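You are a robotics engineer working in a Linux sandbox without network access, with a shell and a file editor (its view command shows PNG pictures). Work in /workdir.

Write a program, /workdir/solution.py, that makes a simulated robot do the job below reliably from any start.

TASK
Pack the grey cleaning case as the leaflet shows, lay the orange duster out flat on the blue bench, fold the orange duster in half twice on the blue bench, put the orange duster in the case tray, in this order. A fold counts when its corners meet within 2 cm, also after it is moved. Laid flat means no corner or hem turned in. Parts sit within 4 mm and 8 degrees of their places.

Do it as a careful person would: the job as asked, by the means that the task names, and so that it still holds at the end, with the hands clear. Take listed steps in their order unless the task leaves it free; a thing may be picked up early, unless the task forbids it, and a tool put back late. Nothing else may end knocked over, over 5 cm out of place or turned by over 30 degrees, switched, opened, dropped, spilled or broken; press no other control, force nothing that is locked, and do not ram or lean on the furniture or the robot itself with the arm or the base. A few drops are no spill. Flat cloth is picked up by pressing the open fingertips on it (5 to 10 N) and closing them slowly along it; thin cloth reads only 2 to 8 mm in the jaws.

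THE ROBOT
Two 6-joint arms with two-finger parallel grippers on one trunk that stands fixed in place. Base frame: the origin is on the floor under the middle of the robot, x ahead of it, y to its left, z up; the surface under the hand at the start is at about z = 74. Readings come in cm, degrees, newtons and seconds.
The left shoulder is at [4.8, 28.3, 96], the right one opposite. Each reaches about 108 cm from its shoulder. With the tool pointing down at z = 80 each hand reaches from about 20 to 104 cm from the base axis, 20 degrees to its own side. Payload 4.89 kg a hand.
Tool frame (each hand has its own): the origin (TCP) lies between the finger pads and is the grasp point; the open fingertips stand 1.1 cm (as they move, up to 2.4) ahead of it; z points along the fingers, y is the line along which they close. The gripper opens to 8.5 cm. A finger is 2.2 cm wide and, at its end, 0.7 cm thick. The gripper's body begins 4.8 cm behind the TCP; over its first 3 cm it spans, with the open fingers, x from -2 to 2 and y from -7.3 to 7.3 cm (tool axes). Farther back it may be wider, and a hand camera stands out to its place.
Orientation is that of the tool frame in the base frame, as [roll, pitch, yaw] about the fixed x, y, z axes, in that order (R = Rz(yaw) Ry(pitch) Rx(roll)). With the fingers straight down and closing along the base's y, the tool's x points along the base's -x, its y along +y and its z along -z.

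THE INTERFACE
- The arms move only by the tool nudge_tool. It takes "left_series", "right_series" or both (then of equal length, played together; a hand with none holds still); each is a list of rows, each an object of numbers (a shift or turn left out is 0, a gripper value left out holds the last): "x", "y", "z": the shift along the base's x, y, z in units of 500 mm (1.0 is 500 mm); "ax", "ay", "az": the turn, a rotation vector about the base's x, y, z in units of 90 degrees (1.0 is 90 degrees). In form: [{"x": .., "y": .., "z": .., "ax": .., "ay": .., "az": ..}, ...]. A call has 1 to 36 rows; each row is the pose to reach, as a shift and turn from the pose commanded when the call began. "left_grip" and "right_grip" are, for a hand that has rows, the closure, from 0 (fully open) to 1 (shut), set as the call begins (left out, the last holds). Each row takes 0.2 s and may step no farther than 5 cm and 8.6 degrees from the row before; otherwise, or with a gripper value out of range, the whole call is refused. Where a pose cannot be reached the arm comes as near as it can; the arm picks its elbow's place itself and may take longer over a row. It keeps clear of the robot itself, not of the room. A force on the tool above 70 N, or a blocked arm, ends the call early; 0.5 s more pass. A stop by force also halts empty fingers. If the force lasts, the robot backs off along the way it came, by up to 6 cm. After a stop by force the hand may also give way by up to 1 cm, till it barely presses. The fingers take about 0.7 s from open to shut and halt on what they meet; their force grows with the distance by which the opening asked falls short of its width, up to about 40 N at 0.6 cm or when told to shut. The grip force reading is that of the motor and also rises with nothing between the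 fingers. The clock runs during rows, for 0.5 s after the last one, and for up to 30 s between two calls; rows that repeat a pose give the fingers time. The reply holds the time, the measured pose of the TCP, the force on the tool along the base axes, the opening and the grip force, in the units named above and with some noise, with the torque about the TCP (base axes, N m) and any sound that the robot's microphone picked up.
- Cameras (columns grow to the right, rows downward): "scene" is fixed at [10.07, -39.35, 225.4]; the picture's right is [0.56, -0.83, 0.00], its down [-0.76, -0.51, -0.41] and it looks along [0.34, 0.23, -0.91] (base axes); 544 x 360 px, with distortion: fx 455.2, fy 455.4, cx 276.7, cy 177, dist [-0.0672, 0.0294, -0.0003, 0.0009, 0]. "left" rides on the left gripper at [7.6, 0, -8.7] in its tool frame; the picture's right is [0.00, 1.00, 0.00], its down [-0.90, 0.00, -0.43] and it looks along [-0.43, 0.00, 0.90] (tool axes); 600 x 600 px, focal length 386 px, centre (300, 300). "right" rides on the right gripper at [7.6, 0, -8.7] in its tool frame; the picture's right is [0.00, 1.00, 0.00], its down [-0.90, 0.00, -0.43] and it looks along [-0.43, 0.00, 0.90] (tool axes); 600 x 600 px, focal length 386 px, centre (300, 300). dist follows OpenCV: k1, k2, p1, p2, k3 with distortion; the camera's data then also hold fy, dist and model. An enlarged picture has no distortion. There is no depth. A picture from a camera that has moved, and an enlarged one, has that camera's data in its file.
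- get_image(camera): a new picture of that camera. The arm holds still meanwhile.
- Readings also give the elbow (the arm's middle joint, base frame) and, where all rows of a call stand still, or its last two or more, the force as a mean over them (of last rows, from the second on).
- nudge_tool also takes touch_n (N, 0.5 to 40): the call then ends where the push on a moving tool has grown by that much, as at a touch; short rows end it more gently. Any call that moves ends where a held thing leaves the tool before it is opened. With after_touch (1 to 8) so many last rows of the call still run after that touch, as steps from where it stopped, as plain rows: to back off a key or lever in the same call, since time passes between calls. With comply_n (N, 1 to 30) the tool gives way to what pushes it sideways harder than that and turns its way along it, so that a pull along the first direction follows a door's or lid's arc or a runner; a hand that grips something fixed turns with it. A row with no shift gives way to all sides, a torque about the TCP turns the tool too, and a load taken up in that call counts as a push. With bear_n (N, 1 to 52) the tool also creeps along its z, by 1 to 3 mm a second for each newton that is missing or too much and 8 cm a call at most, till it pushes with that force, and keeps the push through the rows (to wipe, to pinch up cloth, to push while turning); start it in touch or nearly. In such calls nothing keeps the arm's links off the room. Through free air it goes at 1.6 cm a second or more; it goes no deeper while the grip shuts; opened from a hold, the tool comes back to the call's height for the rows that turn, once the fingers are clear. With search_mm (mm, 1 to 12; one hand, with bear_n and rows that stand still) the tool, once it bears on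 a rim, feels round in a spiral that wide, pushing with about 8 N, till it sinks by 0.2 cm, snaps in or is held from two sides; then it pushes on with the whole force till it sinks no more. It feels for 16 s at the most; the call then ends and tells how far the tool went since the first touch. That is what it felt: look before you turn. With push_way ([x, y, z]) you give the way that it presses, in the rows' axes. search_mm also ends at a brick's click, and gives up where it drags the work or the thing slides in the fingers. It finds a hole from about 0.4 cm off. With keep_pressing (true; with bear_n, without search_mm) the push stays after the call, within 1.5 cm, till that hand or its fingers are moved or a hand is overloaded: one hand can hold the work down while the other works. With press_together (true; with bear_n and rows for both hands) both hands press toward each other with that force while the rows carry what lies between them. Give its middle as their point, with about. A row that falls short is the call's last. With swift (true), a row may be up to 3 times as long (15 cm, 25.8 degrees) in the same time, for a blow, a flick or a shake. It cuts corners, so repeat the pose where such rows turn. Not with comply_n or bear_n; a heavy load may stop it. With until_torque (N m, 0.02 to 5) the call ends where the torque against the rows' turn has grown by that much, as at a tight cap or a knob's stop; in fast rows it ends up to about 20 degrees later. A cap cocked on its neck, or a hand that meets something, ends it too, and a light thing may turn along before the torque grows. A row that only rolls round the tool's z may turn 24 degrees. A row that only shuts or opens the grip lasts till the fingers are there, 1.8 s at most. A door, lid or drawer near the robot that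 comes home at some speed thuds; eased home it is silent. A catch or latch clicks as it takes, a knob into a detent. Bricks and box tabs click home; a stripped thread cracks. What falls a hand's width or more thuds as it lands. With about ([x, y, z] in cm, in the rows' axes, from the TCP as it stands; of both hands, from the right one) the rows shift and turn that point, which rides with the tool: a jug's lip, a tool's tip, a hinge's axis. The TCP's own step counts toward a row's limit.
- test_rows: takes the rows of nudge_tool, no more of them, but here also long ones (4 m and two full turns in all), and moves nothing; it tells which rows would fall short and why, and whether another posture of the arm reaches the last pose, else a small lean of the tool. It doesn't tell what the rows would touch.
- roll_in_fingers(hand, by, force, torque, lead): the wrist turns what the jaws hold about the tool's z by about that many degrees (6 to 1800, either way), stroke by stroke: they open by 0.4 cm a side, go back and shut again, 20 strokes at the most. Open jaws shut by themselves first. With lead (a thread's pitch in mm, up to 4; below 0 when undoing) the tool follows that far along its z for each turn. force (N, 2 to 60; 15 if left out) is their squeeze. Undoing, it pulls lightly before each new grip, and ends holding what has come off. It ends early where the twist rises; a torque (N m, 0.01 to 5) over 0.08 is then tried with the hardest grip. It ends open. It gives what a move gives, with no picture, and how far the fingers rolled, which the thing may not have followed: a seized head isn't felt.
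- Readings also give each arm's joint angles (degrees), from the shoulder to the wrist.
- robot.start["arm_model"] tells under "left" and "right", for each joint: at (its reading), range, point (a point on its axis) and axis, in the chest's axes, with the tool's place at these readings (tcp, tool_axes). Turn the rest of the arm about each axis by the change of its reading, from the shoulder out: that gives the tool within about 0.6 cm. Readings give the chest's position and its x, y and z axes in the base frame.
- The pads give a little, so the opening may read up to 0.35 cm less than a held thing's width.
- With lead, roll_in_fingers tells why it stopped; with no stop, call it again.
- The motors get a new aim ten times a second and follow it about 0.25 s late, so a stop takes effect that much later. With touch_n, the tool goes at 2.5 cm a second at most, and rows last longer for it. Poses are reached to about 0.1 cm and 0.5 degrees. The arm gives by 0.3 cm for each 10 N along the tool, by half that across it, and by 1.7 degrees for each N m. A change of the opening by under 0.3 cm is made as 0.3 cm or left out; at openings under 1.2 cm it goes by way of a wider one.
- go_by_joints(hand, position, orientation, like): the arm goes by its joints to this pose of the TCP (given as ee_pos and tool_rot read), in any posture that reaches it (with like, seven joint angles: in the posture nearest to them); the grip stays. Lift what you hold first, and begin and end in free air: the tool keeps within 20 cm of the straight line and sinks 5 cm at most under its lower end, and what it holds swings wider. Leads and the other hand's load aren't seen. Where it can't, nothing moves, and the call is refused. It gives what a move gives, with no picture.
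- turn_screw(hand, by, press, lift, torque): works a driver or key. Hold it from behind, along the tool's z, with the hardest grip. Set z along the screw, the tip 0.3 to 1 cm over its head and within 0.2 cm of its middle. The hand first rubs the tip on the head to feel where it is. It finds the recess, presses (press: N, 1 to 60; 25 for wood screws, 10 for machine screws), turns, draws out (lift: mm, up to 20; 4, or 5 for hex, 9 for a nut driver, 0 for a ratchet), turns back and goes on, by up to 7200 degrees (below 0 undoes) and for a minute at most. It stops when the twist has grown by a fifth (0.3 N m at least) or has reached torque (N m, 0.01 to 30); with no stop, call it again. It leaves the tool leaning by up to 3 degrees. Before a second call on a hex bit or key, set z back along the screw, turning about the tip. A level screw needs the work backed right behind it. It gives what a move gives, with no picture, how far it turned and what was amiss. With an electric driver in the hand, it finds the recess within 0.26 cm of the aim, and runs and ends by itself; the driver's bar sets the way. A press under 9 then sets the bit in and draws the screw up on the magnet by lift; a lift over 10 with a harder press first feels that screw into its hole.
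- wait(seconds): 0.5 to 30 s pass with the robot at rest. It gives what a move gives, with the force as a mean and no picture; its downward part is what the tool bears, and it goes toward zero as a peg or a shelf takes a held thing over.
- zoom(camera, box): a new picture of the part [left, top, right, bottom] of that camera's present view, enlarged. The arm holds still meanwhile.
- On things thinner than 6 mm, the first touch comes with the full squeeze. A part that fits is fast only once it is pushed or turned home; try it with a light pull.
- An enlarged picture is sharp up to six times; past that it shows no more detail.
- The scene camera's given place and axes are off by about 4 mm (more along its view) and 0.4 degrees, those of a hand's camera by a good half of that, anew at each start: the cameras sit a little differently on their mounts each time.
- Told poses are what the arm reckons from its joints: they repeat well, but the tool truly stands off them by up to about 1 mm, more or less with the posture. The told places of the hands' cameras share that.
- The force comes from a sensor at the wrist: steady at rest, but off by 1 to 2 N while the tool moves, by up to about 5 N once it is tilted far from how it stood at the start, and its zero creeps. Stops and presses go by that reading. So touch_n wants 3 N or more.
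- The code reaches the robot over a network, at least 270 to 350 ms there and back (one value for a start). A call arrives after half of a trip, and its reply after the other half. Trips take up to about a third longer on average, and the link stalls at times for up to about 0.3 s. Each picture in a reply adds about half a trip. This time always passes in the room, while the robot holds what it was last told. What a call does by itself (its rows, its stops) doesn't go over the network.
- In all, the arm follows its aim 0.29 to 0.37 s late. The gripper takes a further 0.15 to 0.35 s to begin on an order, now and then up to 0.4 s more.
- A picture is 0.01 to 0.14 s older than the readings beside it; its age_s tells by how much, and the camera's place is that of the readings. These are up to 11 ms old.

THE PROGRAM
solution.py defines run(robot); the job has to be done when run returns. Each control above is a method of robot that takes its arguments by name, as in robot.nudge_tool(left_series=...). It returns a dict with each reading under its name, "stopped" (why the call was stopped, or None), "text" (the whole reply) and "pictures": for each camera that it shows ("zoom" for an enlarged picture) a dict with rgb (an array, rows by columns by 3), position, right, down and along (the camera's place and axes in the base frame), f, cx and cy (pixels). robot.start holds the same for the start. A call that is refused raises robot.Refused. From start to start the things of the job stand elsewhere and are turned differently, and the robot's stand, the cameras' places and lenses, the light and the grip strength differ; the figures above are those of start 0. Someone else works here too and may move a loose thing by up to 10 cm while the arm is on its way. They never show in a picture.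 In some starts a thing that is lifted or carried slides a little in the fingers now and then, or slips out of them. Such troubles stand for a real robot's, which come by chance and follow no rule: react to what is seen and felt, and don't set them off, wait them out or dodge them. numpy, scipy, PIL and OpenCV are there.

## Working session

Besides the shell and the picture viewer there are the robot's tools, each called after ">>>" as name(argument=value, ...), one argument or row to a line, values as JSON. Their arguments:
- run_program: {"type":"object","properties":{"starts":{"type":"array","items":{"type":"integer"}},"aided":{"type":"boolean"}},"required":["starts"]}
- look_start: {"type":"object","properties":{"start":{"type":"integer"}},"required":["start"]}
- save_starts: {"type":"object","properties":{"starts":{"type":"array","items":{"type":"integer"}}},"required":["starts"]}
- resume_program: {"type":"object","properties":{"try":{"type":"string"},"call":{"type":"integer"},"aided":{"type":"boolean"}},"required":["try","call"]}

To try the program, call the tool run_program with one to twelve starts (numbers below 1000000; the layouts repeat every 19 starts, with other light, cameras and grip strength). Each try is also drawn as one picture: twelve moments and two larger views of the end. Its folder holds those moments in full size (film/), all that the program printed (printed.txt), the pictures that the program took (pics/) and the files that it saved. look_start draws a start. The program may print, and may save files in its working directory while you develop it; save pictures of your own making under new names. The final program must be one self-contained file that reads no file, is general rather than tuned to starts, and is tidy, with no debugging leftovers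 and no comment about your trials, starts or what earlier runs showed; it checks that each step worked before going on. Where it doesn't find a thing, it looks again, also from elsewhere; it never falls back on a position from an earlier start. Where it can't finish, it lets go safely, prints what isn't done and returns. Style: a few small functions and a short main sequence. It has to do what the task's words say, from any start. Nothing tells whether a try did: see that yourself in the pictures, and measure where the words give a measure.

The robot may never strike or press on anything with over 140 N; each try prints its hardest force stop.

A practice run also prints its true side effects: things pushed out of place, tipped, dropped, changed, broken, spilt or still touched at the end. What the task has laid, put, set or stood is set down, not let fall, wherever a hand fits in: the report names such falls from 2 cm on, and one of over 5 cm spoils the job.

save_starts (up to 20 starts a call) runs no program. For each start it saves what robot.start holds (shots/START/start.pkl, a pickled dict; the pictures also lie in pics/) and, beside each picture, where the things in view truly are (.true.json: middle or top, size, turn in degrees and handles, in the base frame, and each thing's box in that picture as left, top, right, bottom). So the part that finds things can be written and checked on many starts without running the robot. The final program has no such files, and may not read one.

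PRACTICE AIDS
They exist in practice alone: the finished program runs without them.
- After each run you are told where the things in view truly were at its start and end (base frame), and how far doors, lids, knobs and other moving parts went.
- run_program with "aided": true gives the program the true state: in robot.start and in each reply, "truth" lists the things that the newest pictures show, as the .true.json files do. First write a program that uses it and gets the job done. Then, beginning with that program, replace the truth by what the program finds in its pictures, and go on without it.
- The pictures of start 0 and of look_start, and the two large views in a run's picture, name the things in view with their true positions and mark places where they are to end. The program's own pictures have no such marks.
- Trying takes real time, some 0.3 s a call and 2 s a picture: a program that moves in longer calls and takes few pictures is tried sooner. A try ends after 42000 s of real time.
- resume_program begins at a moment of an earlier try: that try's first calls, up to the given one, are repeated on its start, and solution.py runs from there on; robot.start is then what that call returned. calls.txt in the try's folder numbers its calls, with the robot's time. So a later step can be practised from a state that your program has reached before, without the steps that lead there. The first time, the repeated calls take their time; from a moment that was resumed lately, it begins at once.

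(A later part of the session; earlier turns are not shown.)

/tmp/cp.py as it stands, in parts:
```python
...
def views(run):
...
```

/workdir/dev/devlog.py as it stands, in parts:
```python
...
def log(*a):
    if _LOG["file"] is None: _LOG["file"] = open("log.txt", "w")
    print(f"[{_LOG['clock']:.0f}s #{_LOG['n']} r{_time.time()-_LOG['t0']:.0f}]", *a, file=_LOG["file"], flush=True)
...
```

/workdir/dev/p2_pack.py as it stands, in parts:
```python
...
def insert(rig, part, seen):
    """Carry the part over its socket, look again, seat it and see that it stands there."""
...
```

```bash
cd /workdir; sed -n '1,/PACKED/p' runs/078_start95/log.txt | grep -v "find case" | cut -c1-200 | awk '!/find / || prev!~/find /{print} {prev=$0}'
```

```text
[19s #10 r19] calibration [  0.072  -0.252   0.      0.024   0.133  -0.042  53.312 -44.003  -0.212] 0.01405944703328424 -0.013756827944272996 730
[26s #14 r27] find contact cleaner can 0.79 [36.6 38.2 80.2  0.   0.   1. ]
[26s #14 r29] grasp right (-15, 0)
[35s #16 r35] close look contact cleaner can 0.90 [36.68 38.31 80.22  0.  ] []
[44s #19 r41] gripped 4.47 21.4
[52s #22 r52] case [ 53.28 -43.99  -0.22] 0.24 [53.3, -44.0, 75.8]
[58s #24 r58] lowered contact cleaner can [0.01 0.07 0.1 ] [0.6, 0.2, -0.2]
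[66s #28 r66] seated contact cleaner can 0.85
[70s #31 r71] find swab tube 0.88 [36.2 12.8 78.4  0.   0.   1. ]
[70s #31 r72] grasp right (45, 0)
[77s #33 r77] close look swab tube 0.99 [36.26 12.88 78.4   0.  ] []
[84s #36 r84] gripped 2.65 22.3
[93s #39 r94] case [ 53.28 -43.98  -0.31] 0.24 [53.3, -44.0, 75.8]
[99s #41 r99] lowered swab tube [ 0.01 -0.07  0.04] [1.0, -0.2, 0.7]
[107s #45 r107] seated swab tube 1.00
[111s #48 r112] find polish jar 0.75 [40.7 -2.5 76.8  0.   0.   1. ]
[111s #48 r113] grasp right (90, 0)
[118s #50 r118] close look polish jar 0.98 [40.68 -2.43 76.75  0.  ] []
[126s #53 r124] gripped 4.15 21.9
[133s #56 r132] case [ 53.32 -43.96  -0.15] 0.21 [53.3, -44.0, 75.8]
[138s #58 r137] lowered polish jar [ 0.04 -0.05  0.04] [-0.1, -0.5, 0.5]
[147s #62 r144] seated polish jar 0.43
[150s #65 r150] find dusting brush 0.78 [48.3 22.4 74.8 -0.6 -0.8  0. ]
[150s #65 r151] grasp left (-127.00000000000001, 3.5)
[159s #67 r157] close look dusting brush 0.88 [  48.3    22.43   74.8  -127.38] [np.float64(0.49)]
[167s #70 r162] gripped 1.2 21.4
[169s #71 r164] STOP stopped in row 8 (left hand): the held thing left the tool
[169s #71 r164] FAILED: the dusting brush did not get where it was carried 0.0 8.53
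[176s #75 r172] find dusting brush 0.75 [46.1 21.5 74.8 -0.3 -0.9  0. ]
[176s #75 r173] grasp left (-108.5, 2.5)
[184s #77 r179] close look dusting brush 0.86 [  46.08   21.55   74.8  -109.25] [np.float64(0.49)]
[191s #80 r184] gripped 1.2 21.7
[208s #85 r203] gripped 1.2 22.1
[222s #91 r220] case [ 53.35 -43.94  -0.36] 0.28 [53.3, -44.0, 75.8]
[228s #93 r225] lowered dusting brush [ 0.04 -0.01  0.17] [0.4, 0.3, 0.9]
[236s #97 r233] seated dusting brush 0.72
[239s #100 r237] find spirit bottle 0.56 [43.9 12.7 78.1  0.   0.   1. ]
[239s #100 r238] grasp right (90, 0)
[246s #102 r243] close look spirit bottle 0.94 [43.89 12.96 78.1   0.  ] []
[255s #105 r248] gripped 3.27 21.9
[262s #108 r258] case [ 53.36 -43.94  -0.32] 0.19 [53.3, -44.0, 75.8]
[268s #110 r264] lowered spirit bottle [-0.03  0.08  0.04] [0.5, -0.2, 0.9]
[276s #114 r272] seated spirit bottle 0.92
[280s #117 r277] find dial oil vial 0.55 [49.9 -7.9 77.9  0.   0.   1. ]
[280s #117 r277] grasp right (90, 0)
[287s #119 r282] close look dial oil vial 0.70 [49.83 -7.92 77.9   0.  ] []
[295s #122 r287] gripped 1.68 21.7
[300s #124 r293] STOP stopped in row 4 (right hand): the held thing left the tool
[300s #124 r293] FAILED: the dial oil vial did not get where it was carried 8.53 0.0
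[306s #128 r300] find dial oil vial 0.62 [ 57.1 -33.3  77.9   0.    0.    1. ]
[316s #133 r308] grasp left None
[322s #134 r313] STOP stopped in row 17 (right hand): the force on the tool passed its limit at 70 N (the readings are from after the stop)
[332s #140 r324] find dial oil vial 0.64 [ 50.4 -56.2  74.8  -1.   -0.1   0. ]
[343s #145 r333] grasp left None
[347s #147 r337] close look dial oil vial 0.47 [  49.98  -55.3    78.45 -175.58] [np.float64(0.35)]
[354s #150 r341] gripped 0.0 18.1
[354s #150 r341] FAILED: the right hand missed the dial oil vial 8.53 0.0
[360s #154 r349] find dial oil vial 0.69 [ 46.4 -56.1  74.8  -1.   -0.1   0. ]
[372s #159 r359] grasp left None
[376s #161 r363] close look dial oil vial 0.47 [  50.02  -55.31   78.45 -175.52] [np.float64(0.35)]
[384s #164 r368] gripped 0.0 17.8
[384s #164 r368] FAILED: the right hand missed the dial oil vial 8.53 0.0
[390s #168 r375] find dial oil vial 0.69 [ 46.4 -56.2  74.8  -1.   -0.    0. ]
[402s #173 r385] grasp left None
[406s #175 r388] close look dial oil vial 0.48 [  50.26  -55.27   77.25 -177.19] [np.float64(0.38)]
[413s #178 r394] gripped 0.47 20.2
[413s #178 r394] FAILED: the right hand missed the dial oil vial 8.53 0.47
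[415s #179 r399] STOP stopped in row 7 (right hand): the held thing left the tool
[419s #182 r406] find dial oil vial 0.71 [ 57.3 -37.4  74.8  -0.2  -1.    0. ]
[429s #187 r414] grasp left None
[434s #189 r418] close look dial oil vial 0.60 [  52.63  -35.11   75.6  -175.55] [np.float64(0.49)]
[441s #192 r425] gripped 1.68 22.2
[444s #193 r430] STOP stopped in row 12 (right hand): the held thing left the tool
[444s #193 r430] FAILED: the dial oil vial did not get where it was carried 8.53 0.0
[450s #197 r438] find dial oil vial 0.76 [ 55.  -47.1  74.8  -0.3  -1.    0. ]
[460s #202 r446] grasp left None
[465s #204 r450] close look dial oil vial 0.58 [  48.06  -45.66   75.25 -169.73] [np.float64(0.42)]
[472s #207 r455] gripped 1.68 22.3
[490s #215 r472] find dial oil vial 0.62 [ 54.1 -21.   74.8   0.   -1.    0. ]
[499s #220 r480] grasp left (-88.29073796581906, 1.5)
[506s #222 r485] close look dial oil vial 0.79 [ 54.04 -20.78  74.85 -89.6 ] [np.float64(0.33)]
[514s #225 r490] gripped 1.68 21.3
[528s #230 r504] gripped 1.68 21.9
[538s #234 r514] STOP stopped in row 7 (right hand): the held thing left the tool
[538s #234 r514] FAILED: the dial oil vial did not get where it was carried 3.35 0.0
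[545s #238 r521] find dial oil vial 0.68 [ 59.  -22.3  74.8   1.    0.2   0. ]
[545s #238 r521] grasp left (11.499999999999998, 1.5)
[551s #240 r526] close look dial oil vial 0.84 [ 59.03 -22.35  74.85  10.37] [np.float64(0.36)]
[558s #243 r531] gripped 1.68 22.0
[575s #248 r549] gripped 1.68 21.1
[589s #254 r567] case [ 52.66 -45.4   -0.32] 0.16 [52.8, -51.6, 75.8]
[592s #256 r572] lowered dial oil vial [ 0.05 -0.06  5.35] [1.0, -0.3, -0.1]
[610s #257 r605] STOP stopped in row 3 (right hand): it sank and bears again, or is held from two sides
[610s #257 r605] searched [0.13 0.13 2.97]
[618s #261 r614] seated dial oil vial 0.08
[618s #261 r614] PACKED [ 52.79 -45.27  -0.32] [0.072, -0.252, 0.0, 0.024, 0.133, -0.042]
```

```bash
cd /workdir; cat dev/mont.py; cat > /tmp/pc.py <<'E'
import sys; sys.path.insert(0,'/tmp'); import cp,json
run=sys.argv[1]; a,b=int(sys.argv[2]),int(sys.argv[3]); name=sys.argv[4] if len(sys.argv)>4 else None
for n,p,t in cp.views(run):
    if a<=n<=b:
        info=[ (x['name'][:6],x.get('centre'),x.get('turn') or x.get('turned_deg')) for x in t or [] if name and (name in x['name'] or 'grey' in x['name'])]
        print(n,p.split('/')[-1],info)
E
python3 /tmp/pc.py 078_start92 112 180 brush; python3 /tmp/pc.py 078_start95 119 262 vial; sed -n 1,1p runs/078_start95/truth.jsonl | cut -c1-900
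```

```text
import sys,glob,cv2,numpy as np,os
def mont(files,out,cols=3,size=500):
    ims=[]
    for f in files:
        im=cv2.imread(f); s=size/max(im.shape[:2]); im=cv2.resize(im,None,fx=s,fy=s,interpolation=cv2.INTER_AREA)
        cv2.putText(im,os.path.basename(f)[:-4],(4,16),0,0.55,(0,255,255),2); ims.append(im)
    H=max(i.shape[0] for i in ims)
    ims=[cv2.copyMakeBorder(i,0,H-i.shape[0],0,size-i.shape[1],0) for i in ims]
    while len(ims)%cols: ims.append(np.zeros_like(ims[0]))
    cv2.imwrite(out,np.vstack([np.hstack(ims[i:i+cols]) for i in range(0,len(ims),cols)]))
if __name__=='__main__':
    mont(sys.argv[4:],'/workdir/view/'+sys.argv[1]+'.png',int(sys.argv[2]),int(sys.argv[3]))
120 149_left.png [('dustin', [58.1, -21.1, 76.4], None)]
121 150_right.png [('dustin', [58.1, -21.1, 76.4], None)]
124 154_right.png [('dustin', [58.1, -21.1, 76.4], None), ('grey c', [53.3, -29.0, 75.8], None)]
126 156_right.png [('dustin', [58.1, -21.1, 76.4], None), ('grey c', [53.3, -29.0, 75.8], None)]
132 163_left.png [('dustin', [58.1, -21.1, 76.4], None)]
133 164_right.png [('dustin', [58.1, -21.1, 76.4], None)]
135 166_left.png [('dustin', [58.1, -21.1, 76.4], None), ('grey c', [53.3, -29.0, 75.8], None)]
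136 167_right.png [('dustin', [58.1, -21.1, 76.4], None), ('grey c', [53.3, -29.0, 75.8], None)]
139 171_right.png [('dustin', [58.1, -21.1, 76.4], None), ('grey c', [53.3, -29.0, 75.8], None)]
141 173_right.png [('dustin', [58.1, -21.1, 76.4], None), ('grey c', [53.3, -29.0, 75.8], None)]
147 180_left.png [('dustin', [58.1, -21.2, 76.4], None)]
148 181_right.png [('dustin', [58.1, -21.2, 76.4], None)]
150 183_left.png [('dustin', [58.1, -21.2, 76.4], None), ('grey c', [53.2, -29.0, 75.8], None)]
151 184_right.png [('dustin', [58.1, -21.2, 76.4], None), ('grey c', [53.2, -29.0, 75.8], None)]
154 187_right.png [('dustin', [58.1, -21.2, 76.4], None), ('grey c', [53.2, -29.0, 75.8], None)]
156 190_right.png [('dustin', [58.1, -21.2, 76.4], None), ('grey c', [53.2, -29.0, 75.8], None)]
162 196_left.png [('dustin', [58.1, -21.2, 76.4], None)]
163 197_right.png [('dustin', [58.1, -21.2, 76.4], None)]
166 201_right.png [('dustin', [58.1, -21.2, 76.4], None), ('grey c', [53.2, -29.0, 75.8], None)]
168 203_right.png [('dustin', [58.1, -21.2, 76.4], None), ('grey c', [53.2, -29.0, 75.8], None)]
174 209_left.png [('dustin', [58.1, -21.2, 76.4], None)]
175 210_right.png [('dustin', [58.1, -21.2, 76.4], None)]
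178 214_right.png [('dustin', [58.1, -21.2, 76.4], None), ('grey c', [53.2, -29.0, 75.8], None)]
180 216_right.png [('dustin', [58.1, -21.2, 76.4], None), ('grey c', [53.2, -29.0, 75.8], None)]
119 148_zoom.png [('dial o', [49.8, -7.9, 77.9], None)]
127 157_left.png [('dial o', [56.7, -33.1, 78.3], None)]
128 158_right.png [('dial o', [56.7, -33.1, 78.3], None)]
131 162_right.png [('dial o', [56.7, -33.1, 78.3], None), ('grey c', [53.3, -44.0, 75.8], None)]
133 164_right.png [('dial o', [56.7, -33.1, 78.3], None), ('grey c', [53.3, -44.0, 75.8], None)]
139 171_left.png [('dial o', [50.3, -54.9, 75.3], None)]
140 172_right.png [('dial o', [50.3, -54.9, 75.3], None)]
143 175_right.png [('dial o', [50.3, -54.9, 75.3], None), ('grey c', [53.3, -44.0, 75.8], None)]
145 177_right.png [('dial o', [50.3, -54.9, 75.3], None), ('grey c', [53.3, -44.0, 75.8], None)]
147 180_zoom.png [('dial o', [50.3, -54.9, 75.3], None), ('grey c', [53.3, -44.0, 75.8], None)]
153 186_left.png [('dial o', [50.3, -54.9, 75.3], None), ('grey c', [53.3, -44.0, 75.8], None)]
154 187_right.png [('dial o', [50.3, -54.9, 75.3], None), ('grey c', [53.3, -44.0, 75.8], None)]
157 191_right.png [('dial o', [50.3, -54.9, 75.3], None), ('grey c', [53.3, -44.0, 75.8], None)]
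159 193_right.png [('dial o', [50.3, -54.9, 75.3], None), ('grey c', [53.3, -44.0, 75.8], None)]
161 195_zoom.png [('dial o', [50.3, -54.9, 75.3], None), ('grey c', [53.3, -44.0, 75.8], None)]
167 202_left.png [('dial o', [50.3, -54.9, 75.3], None), ('grey c', [53.3, -44.0, 75.8], None)]
168 203_right.png [('dial o', [50.3, -54.9, 75.3], None), ('grey c', [53.3, -44.0, 75.8], None)]
171 206_right.png [('dial o', [50.3, -54.9, 75.3], None), ('grey c', [53.3, -44.0, 75.8], None)]
173 208_right.png [('dial o', [50.3, -54.9, 75.3], None), ('grey c', [53.3, -44.0, 75.8], None)]
175 210_zoom.png [('dial o', [50.3, -54.9, 75.3], None), ('grey c', [53.3, -44.0, 75.8], None)]
181 217_left.png [('dial o', [53.2, -35.0, 75.3], None)]
182 218_right.png [('dial o', [53.2, -35.0, 75.3], None)]
185 221_right.png [('dial o', [53.2, -35.0, 75.3], None), ('grey c', [48.7, -43.5, 75.8], None)]
187 223_right.png [('dial o', [53.2, -35.0, 75.3], None), ('grey c', [48.7, -43.5, 75.8], None)]
189 226_zoom.png [('dial o', [53.2, -35.0, 75.3], None), ('grey c', [48.7, -43.5, 75.8], None)]
196 233_left.png [('dial o', [48.1, -45.6, 75.3], None)]
197 234_right.png [('dial o', [48.1, -45.6, 75.3], None)]
200 238_right.png [('dial o', [48.1, -45.6, 75.3], None), ('grey c', [48.7, -43.5, 75.8], None)]
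202 240_right.png [('dial o', [48.1, -45.6, 75.3], None), ('grey c', [48.7, -43.5, 75.8], None)]
204 242_zoom.png [('dial o', [48.1, -45.6, 75.3], None), ('grey c', [48.7, -43.5, 75.8], None)]
214 253_left.png [('dial o', [54.1, -20.7, 74.9], None)]
215 254_right.png [('dial o', [54.1, -20.7, 74.9], None)]
218 257_right.png [('dial o', [54.1, -20.7, 74.9], None), ('grey c', [48.7, -43.5, 75.8], None)]
220 259_right.png [('dial o', [54.1, -20.7, 74.9], None), ('grey c', [48.7, -43.5, 75.8], None)]
222 261_zoom.png [('dial o', [54.1, -20.7, 74.9], None), ('grey c', [48.7, -43.5, 75.8], None)]
237 278_left.png [('dial o', [59.1, -22.2, 74.9], None)]
238 279_right.png [('dial o', [59.1, -22.2, 74.9], None)]
240 281_zoom.png [('dial o', [59.1, -22.2, 74.9], None), ('grey c', [48.7, -43.5, 75.8], None)]
254 296_right.png [('dial o', [63.6, -54.5, 84.2], None), ('grey c', [52.8, -51.6, 75.8], None)]
261 304_right.png [('dial o', [63.1, -55.9, 81.5], None), ('grey c', [51.8, -53.0, 75.8], None)]
[0, [{"name": "contact cleaner can", "centre": [36.7, 38.3, 80.2], "size": [4.5, 4.5, 12.5], "yaw": 99.0, "tilt": 0, "foot_top_z": [74.0, 86.5]}, {"name": "swab tube", "centre": [36.3, 12.9, 78.4], "size": [2.7, 2.7, 8.8], "yaw": 127.0, "tilt": 0, "foot_top_z": [74.0, 82.8]}, {"name": "polish jar", "centre": [40.7, -2.4, 76.7], "size": [4.2, 4.2, 5.5], "yaw": -133.0, "tilt": 0, "foot_top_z": [74.0, 79.5]}, {"name": "dusting brush", "centre": [48.4, 22.5, 74.8], "size": [1.7, 1.2, 12.2], "yaw": -128.0, "tilt": 90, "foot_top_z": [73.9, 75.7]}, {"name": "spirit bottle", "centre": [43.9, 13.0, 78.1], "size": [3.4, 3.4, 8.2], "yaw": -72.0, "tilt": 0, "foot_top_z": [74.0, 82.2]}, {"name": "dial oil vial", "centre": [49.8, -7.9, 77.9], "size": [1.7, 1.7, 7.8], "yaw": -105.0, "tilt": 0, "foot_top_z":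 [74.0, 81.8]}, {"name": "orange duster", "centre": [60.5, 20.9, 75.8], "corners": [[55.3, 13.0, 
```

```bash
cd /workdir; R=runs/078_start92/pics; Q=runs/078_start95/pics; python3 dev/mont.py a 4 400 $R/150_right.png $R/154_right.png $R/156_right.png $R/167_right.png $Q/162_right.png $Q/164_right.png $Q/177_right.png $Q/180_zoom.png $Q/218_right.png $Q/279_right.png $Q/296_right.png $Q/304_right.png
```

```text
(no output)
```

View /workdir/view/a.png

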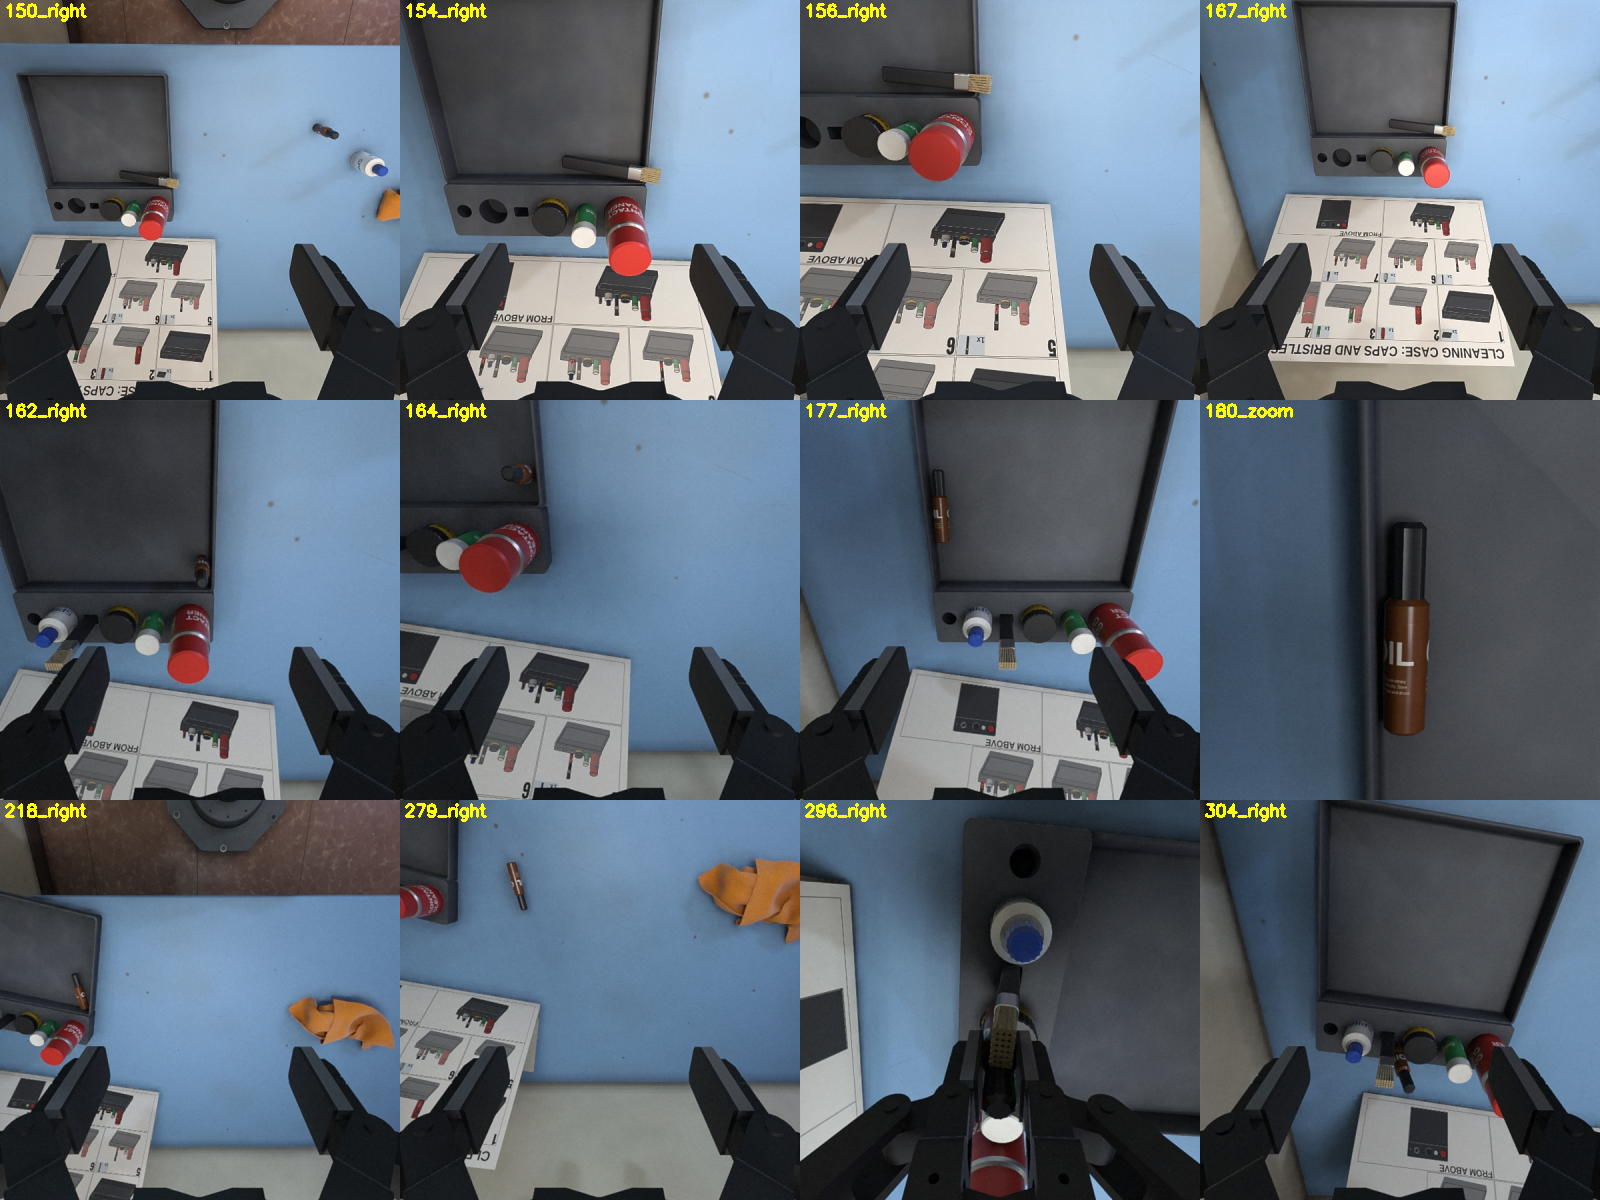

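```bash
cd /workdir; grep -n "find case\|find dial" runs/078_start95/log.txt | sed -n '12,60p' | cut -c1-120; cat > /tmp/seat.py <<'E'
import re,glob,numpy as np,collections
D=collections.defaultdict(list); C=[]; F=[]
tries=0; over=[]
for run in sorted(glob.glob('/workdir/runs/0[3-7][0-9]_*')):
    try: L=open(run+'/log.txt').read()
    except: continue
    if 'calibration' not in L or 'seated' not in L: continue
    tries+=1
    for m in re.finditer(r'seated (.*?) ([\d.]+)\n',L): D[m[1]].append((float(m[2]),run.split('/')[-1]))
    for m in re.finditer(r'\] case \[.*?\] ([\d.]+)',L): C.append(float(m[1]))
    case=np.array(re.search(r'calibration \[(.*?)\]',L)[1].split(),float)[6:8]
    hits=set()
    for m in re.finditer(r'find (\w[\w ]*?) ([\d.]+) \[(.*?)\]',L):
        p=np.array(m[3].split(),float)
        if m[1]!='case' and float(m[2])>0.43 and (abs(p[:2]-case)<[15,13.5]).all(): hits.add(m[1])
    if hits: over.append((run.split('/')[-1],sorted(hits),'PACKED' in L))
print(tries)
for k,v in D.items(): v.sort(); print(k,len(v),v[:5],np.percentile([x[0] for x in v],[5,50]))
print(np.percentile(C,[0,1,5,50,100]))
for o in over: print(o)
E
python3 /tmp/seat.py
```

```text
59:[239s #100 r237] find case [  0.8  53.2 -44.2   0. ]
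61:[239s #100 r238] find dial oil vial 0.56 [49.9 -8.1 77.9  0.   0.   1. ]
68:[280s #117 r276] find case [  0.78  53.2  -44.2   -2.  ]
69:[280s #117 r277] find dial oil vial 0.55 [49.9 -7.9 77.9  0.   0.   1. ]
75:[306s #128 r300] find case [  0.77  53.2  -44.2   -2.  ]
76:[306s #128 r300] find dial oil vial 0.62 [ 57.1 -33.3  77.9   0.    0.    1. ]
77:[316s #133 r308] find dial oil vial 0.59 [ 58.1 -33.3  75.    0.7  -0.2  -0.7]
80:[332s #140 r324] find case [  0.77  53.2  -44.2   -2.  ]
81:[332s #140 r324] find dial oil vial 0.64 [ 50.4 -56.2  74.8  -1.   -0.1   0. ]
82:[343s #145 r333] find dial oil vial 0.65 [ 49.1 -55.1  77.5  -1.    0.    0. ]
87:[360s #154 r349] find case [  0.84  53.6  -44.2    0.  ]
88:[360s #154 r349] find dial oil vial 0.69 [ 46.4 -56.1  74.8  -1.   -0.1   0. ]
89:[372s #159 r359] find dial oil vial 0.65 [ 48.7 -55.1  77.8  -1.    0.    0.1]
94:[390s #168 r375] find case [  0.83  53.6  -44.2    0.  ]
95:[390s #168 r375] find dial oil vial 0.69 [ 46.4 -56.2  74.8  -1.   -0.    0. ]
96:[402s #173 r385] find dial oil vial 0.65 [ 48.9 -55.3  77.2  -1.   -0.    0. ]
102:[419s #182 r406] find dial oil vial 0.71 [ 57.3 -37.4  74.8  -0.2  -1.    0. ]
103:[429s #187 r414] find dial oil vial 0.59 [ 53.3 -34.9  75.6  -1.   -0.1  -0.3]
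109:[450s #197 r438] find dial oil vial 0.76 [ 55.  -47.1  74.8  -0.3  -1.    0. ]
110:[460s #202 r446] find dial oil vial 0.63 [ 48.  -45.7  74.8  -1.   -0.2  -0.1]
114:[490s #215 r472] find dial oil vial 0.62 [ 54.1 -21.   74.8   0.   -1.    0. ]
115:[499s #220 r480] find dial oil vial 0.77 [ 54.2 -20.9  74.6   0.   -1.   -0.1]
122:[545s #238 r521] find dial oil vial 0.68 [ 59.  -22.3  74.8   1.    0.2   0. ]
193:[1173s #466 r2433] find case [  0.77  52.   -53.4   -8.  ]
84
contact cleaner can 84 [(0.82, '071_start9'), (0.83, '045_start26'), (0.83, '045_start27'), (0.83, '045_start32'), (0.83, '045_start36')] [0.83 0.85]
swab tube 84 [(0.74, '073_start66'), (0.76, '045_start36'), (0.79, '072_start43'), (0.88, '045_start25'), (0.88, '052_start25')] [0.8815 0.99  ]
polish jar 84 [(0.35, '072_start55'), (0.35, '073_start69'), (0.35, '077_start77'), (0.35, '078_start97'), (0.36, '052_start34')] [0.36 0.4 ]
dusting brush 82 [(0.65, '045_start36'), (0.71, '071_start0'), (0.72, '078_start95'), (0.75, '078_start96'), (0.86, '072_start55')] [0.862 1.   ]
spirit bottle 80 [(0.75, '077_start77'), (0.76, '072_start47'), (0.81, '072_start44'), (0.81, '072_start55'), (0.81, '073_start61')] [0.81 0.9 ]
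dial oil vial 80 [(0.08, '078_start95'), (0.19, '072_start56'), (0.22, '052_start34'), (0.22, '078_start89'), (0.24, '072_start0')] [0.239 0.42 ]
[0.03 0.16 0.17 0.22 0.29]
('045_start28', ['dusting brush'], True)
('045_start36', ['contact cleaner can', 'dusting brush'], True)
('052_start28', ['dusting brush'], True)
('052_start30', ['dusting brush'], False)
('071_start0', ['spirit bottle'], False)
('072_start43', ['dusting brush'], True)
('072_start47', ['dusting brush'], True)
('073_start59', ['dusting brush'], True)
('073_start66', ['dusting brush'], True)
('077_start87', ['swab tube'], True)
('078_start92', ['dial oil vial', 'dusting brush'], False)
('078_start95', ['dial oil vial'], True)
```

```bash
cd /workdir; cat dev/helpers/curl.py; python3 dev/helpers/curl.py 078 | cut -c1-220; grep -h "corner height" runs/078_*/log.txt | tr '\n' ' '
```

```text
import sys,json,glob,re,numpy as np
np.set_printoptions(suppress=True,linewidth=220,precision=1,floatmode='fixed')
for tag in sys.argv[1:]:
  for run in sorted(glob.glob(f'/workdir/runs/{tag}_*')):
    try: rows=[json.loads(l) for l in open(run+'/cycles.jsonl')]
    except FileNotFoundError: continue
    H=[(int(re.search(r'#(\d+)',l)[1]),np.array(eval(l[l.index('[[') :]))) for l in open(run+'/log.txt') if '] hang [' in l]
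    edge=float(re.search(r'edge \[ ?([\d.]+)',open(run+'/log.txt').read())[1])
    for cyc in sorted({r['cycle'] for r in rows}):
        S={r['stage']:np.array(r['corners']) for r in rows if r['cycle']==cyc}; call=[r['call'] for r in rows if r['cycle']==cyc][0]
        if 'one' not in S: continue
        f=S['flat']; far=np.argsort(-f[:,0])[:2]; near=np.argsort(-f[:,0])[2:]
        o=[far[np.argmax(f[far,1])],near[np.argmax(f[near,1])],near[np.argmin(f[near,1])],far[np.argmin(f[far,1])]]
        h=[x for n,x in H if n>call][0][o]
        print(run.split('start')[1],cyc,'flat',f[o,2]-74,'hang dx',h[:,0]-edge+3,'z',h[:,2],*(f"{k} {S[k][o,2]-74-(0.4 if k=='tray' else 0)}" for k in ('one','turned','two','tray') if k in S))
88 1 flat [0.1 0.1 0.1 0.1] hang dx [-0.1 -0.7 -0.9 -0.6] z [-3.0 -2.8 -2.4 -2.6] one [0.1 0.3 0.8 0.2] turned [ 0.1  0.3  0.0 -0.8] two [0.1 0.4 0.6 0.9] tray [0.1 0.3 0.6 0.9]
89 1 flat [0.1 0.3 0.6 0.6] hang dx [-0.4 -1.7 -0.6  1.1] z [-2.8 -2.9 -3.0 -2.7] one [0.2 0.8 0.8 0.1] turned [ 0.2  0.8  0.1 -1.1] two [0.1 0.5 0.7 1.4]
89 2 flat [0.4 0.6 0.1 0.2] hang dx [-1.6 -1.9 -0.3  0.3] z [-2.7 -2.7 -2.4 -2.9] one [0.5 0.8 0.3 0.1] turned [ 0.5  0.8 -0.8 -1.2] two [0.3 0.6 1.8 2.0]
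89 3 flat [0.5 1.6 0.2 0.1] hang dx [ 0.6 -2.2 -1.2  0.2] z [-2.8 -2.2 -3.0 -2.5] one [0.1 1.8 1.2 0.4] turned [ 0.1  1.8  0.4 -0.1] two [0.1 0.8 1.0 1.0] tray [0.1 0.7 0.8 1.0]
90 1 flat [0.4 0.3 0.1 0.1] hang dx [ 0.2 -0.4 -0.4 -0.5] z [-3.0 -2.9 -3.1 -2.7] one [0.1 0.4 0.4 0.1] turned [ 0.1  0.4 -0.3 -0.7] two [0.1 0.5 0.8 0.8] tray [0.1 0.5 0.9 0.8]
91 1 flat [0.5 0.1 0.2 0.1] hang dx [ 0.4 -1.3 -0.8  0.3] z [-2.8 -3.2 -3.1 -2.9] one [0.1 1.0 0.3 0.1] turned [ 0.1  1.0  0.0 -0.5] two [0.1 0.6 0.9 1.2] tray [0.1 0.8 1.0 1.5]
93 1 flat [0.1 0.1 0.5 0.1] hang dx [-0.6 -0.8 -2.5 -2.1] z [-3.0 -3.2 -2.7 -2.5] one [0.1 0.2 1.0 0.7] turned [0.1 0.2 1.0 0.5] two [0.1 0.2 0.4 0.6] tray [0.1 0.2 0.3 0.5]
94 1 flat [0.1 0.1 0.5 0.6] hang dx [-0.4 -1.2 -1.0  0.4] z [-2.5 -3.0 -3.1 -2.8] one [1.0 1.4 0.8 0.1] turned [ 1.1  1.3  0.1 -1.5] two [0.2 0.2 0.1 2.5]
94 2 flat [0.1 0.1 0.4 0.9] hang dx [-1.2 -0.9 -1.0  0.7] z [-2.3 -3.1 -3.1 -2.9] one [1.0 1.3 0.9 0.1] turned [ 1.1  1.3  0.4 -1.3] two [0.4 0.5 0.1 1.4]
94 3 flat [0.1 0.7 0.6 0.1] hang dx [-1.1 -1.8 -1.2 -0.8] z [-2.3 -2.9 -3.0 -2.8] one [0.1 1.0 1.4 0.7] turned [0.1 1.0 0.9 0.3] two [0.1 0.5 0.7 0.9] tray [0.1 0.5 0.7 0.9]
95 1 flat [0.1 0.2 0.1 0.1] hang dx [0.2 0.0 0.1 0.1] z [-2.8 -2.5 -3.0 -2.9] one [0.1 0.5 0.2 0.2] turned [ 0.1  0.6  0.2 -0.2] two [0.1 0.6 0.7 0.8] tray [0.1 0.4 0.6 0.8]
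96 1 flat [0.1 1.0 0.1 0.3] hang dx [-1.9 -2.1 -0.9 -0.9] z [-2.6 -2.5 -2.5 -2.3] one [0.8 1.2 0.2 0.1] turned [ 0.8  1.2 -0.7 -1.0] two [0.6 0.8 1.3 1.3] tray [0.8 1.0 1.4 1.4]
97 1 flat [0.1 0.1 0.1 0.1] hang dx [-1.3 -1.5 -1.0 -1.1] z [-2.6 -3.0 -3.0 -2.9] one [0.2 0.4 0.3 0.1] turned [ 0.2  0.4 -0.2 -0.3]
97 2 flat [0.1 1.0 0.5 0.1] hang dx [-1.0 -1.5 -1.0 -0.6] z [-2.7 -2.7 -3.2 -3.1] one [0.4 1.3 0.8 0.2] turned [ 0.5  1.3  0.1 -0.5]
97 3 flat [0.5 0.3 0.1 0.1] hang dx [-0.6 -1.1 -1.8 -1.8] z [-2.9 -2.8 -3.0 -2.6] one [0.1 0.8 0.7 0.6] turned [ 0.1  0.8 -0.1 -0.3] two [0.1 0.7 0.7 0.9] tray [0.1 0.5 0.5 0.7]
98 1 flat [0.1 0.1 0.2 0.5] hang dx [-0.2 -0.3 -2.3  1.0] z [-2.6 -2.8 -2.9 -2.2] one [0.1 0.3 0.2 0.1] turned [ 0.1  0.3 -0.1 -1.1] two [0.1 0.3 0.3 1.0] tray [0.1 0.3 0.5 1.2]
99 1 flat [0.1 0.1 0.1 0.1] hang dx [-0.3 -0.3 -0.9 -0.8] z [-2.7 -3.1 -3.2 -3.1] one [0.1 0.2 0.2 0.1] turned [ 0.1  0.2 -0.5 -1.2] two [0.1 0.2 0.7 1.1] tray [0.1 0.1 0.9 1.4]
[643s #250 r1464] corner height 0.93 [759s #304 r1968] corner height 1.41 [1385s #546 r4175] corner height 2.04 [3623s #1415 r11262] corner height 0.97 [852s #338 r1744] corner height 0.85 [694s #286 r1484] corner height 1.4 [1262s #485 r3798] corner height 0.84 [989s #387 r2714] corner height 2.55 [1305s #508 r3830] corner height 1.56 [2186s #842 r7205] corner height 0.87 [1147s #456 r2365] corner height 0.85 [1010s #392 r2593] corner height 1.35 [1791s #701 r5655] corner height 0.9 [649s #259 r1490] corner height 1.16 [1004s #392 r2813] corner height 1.27 
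```

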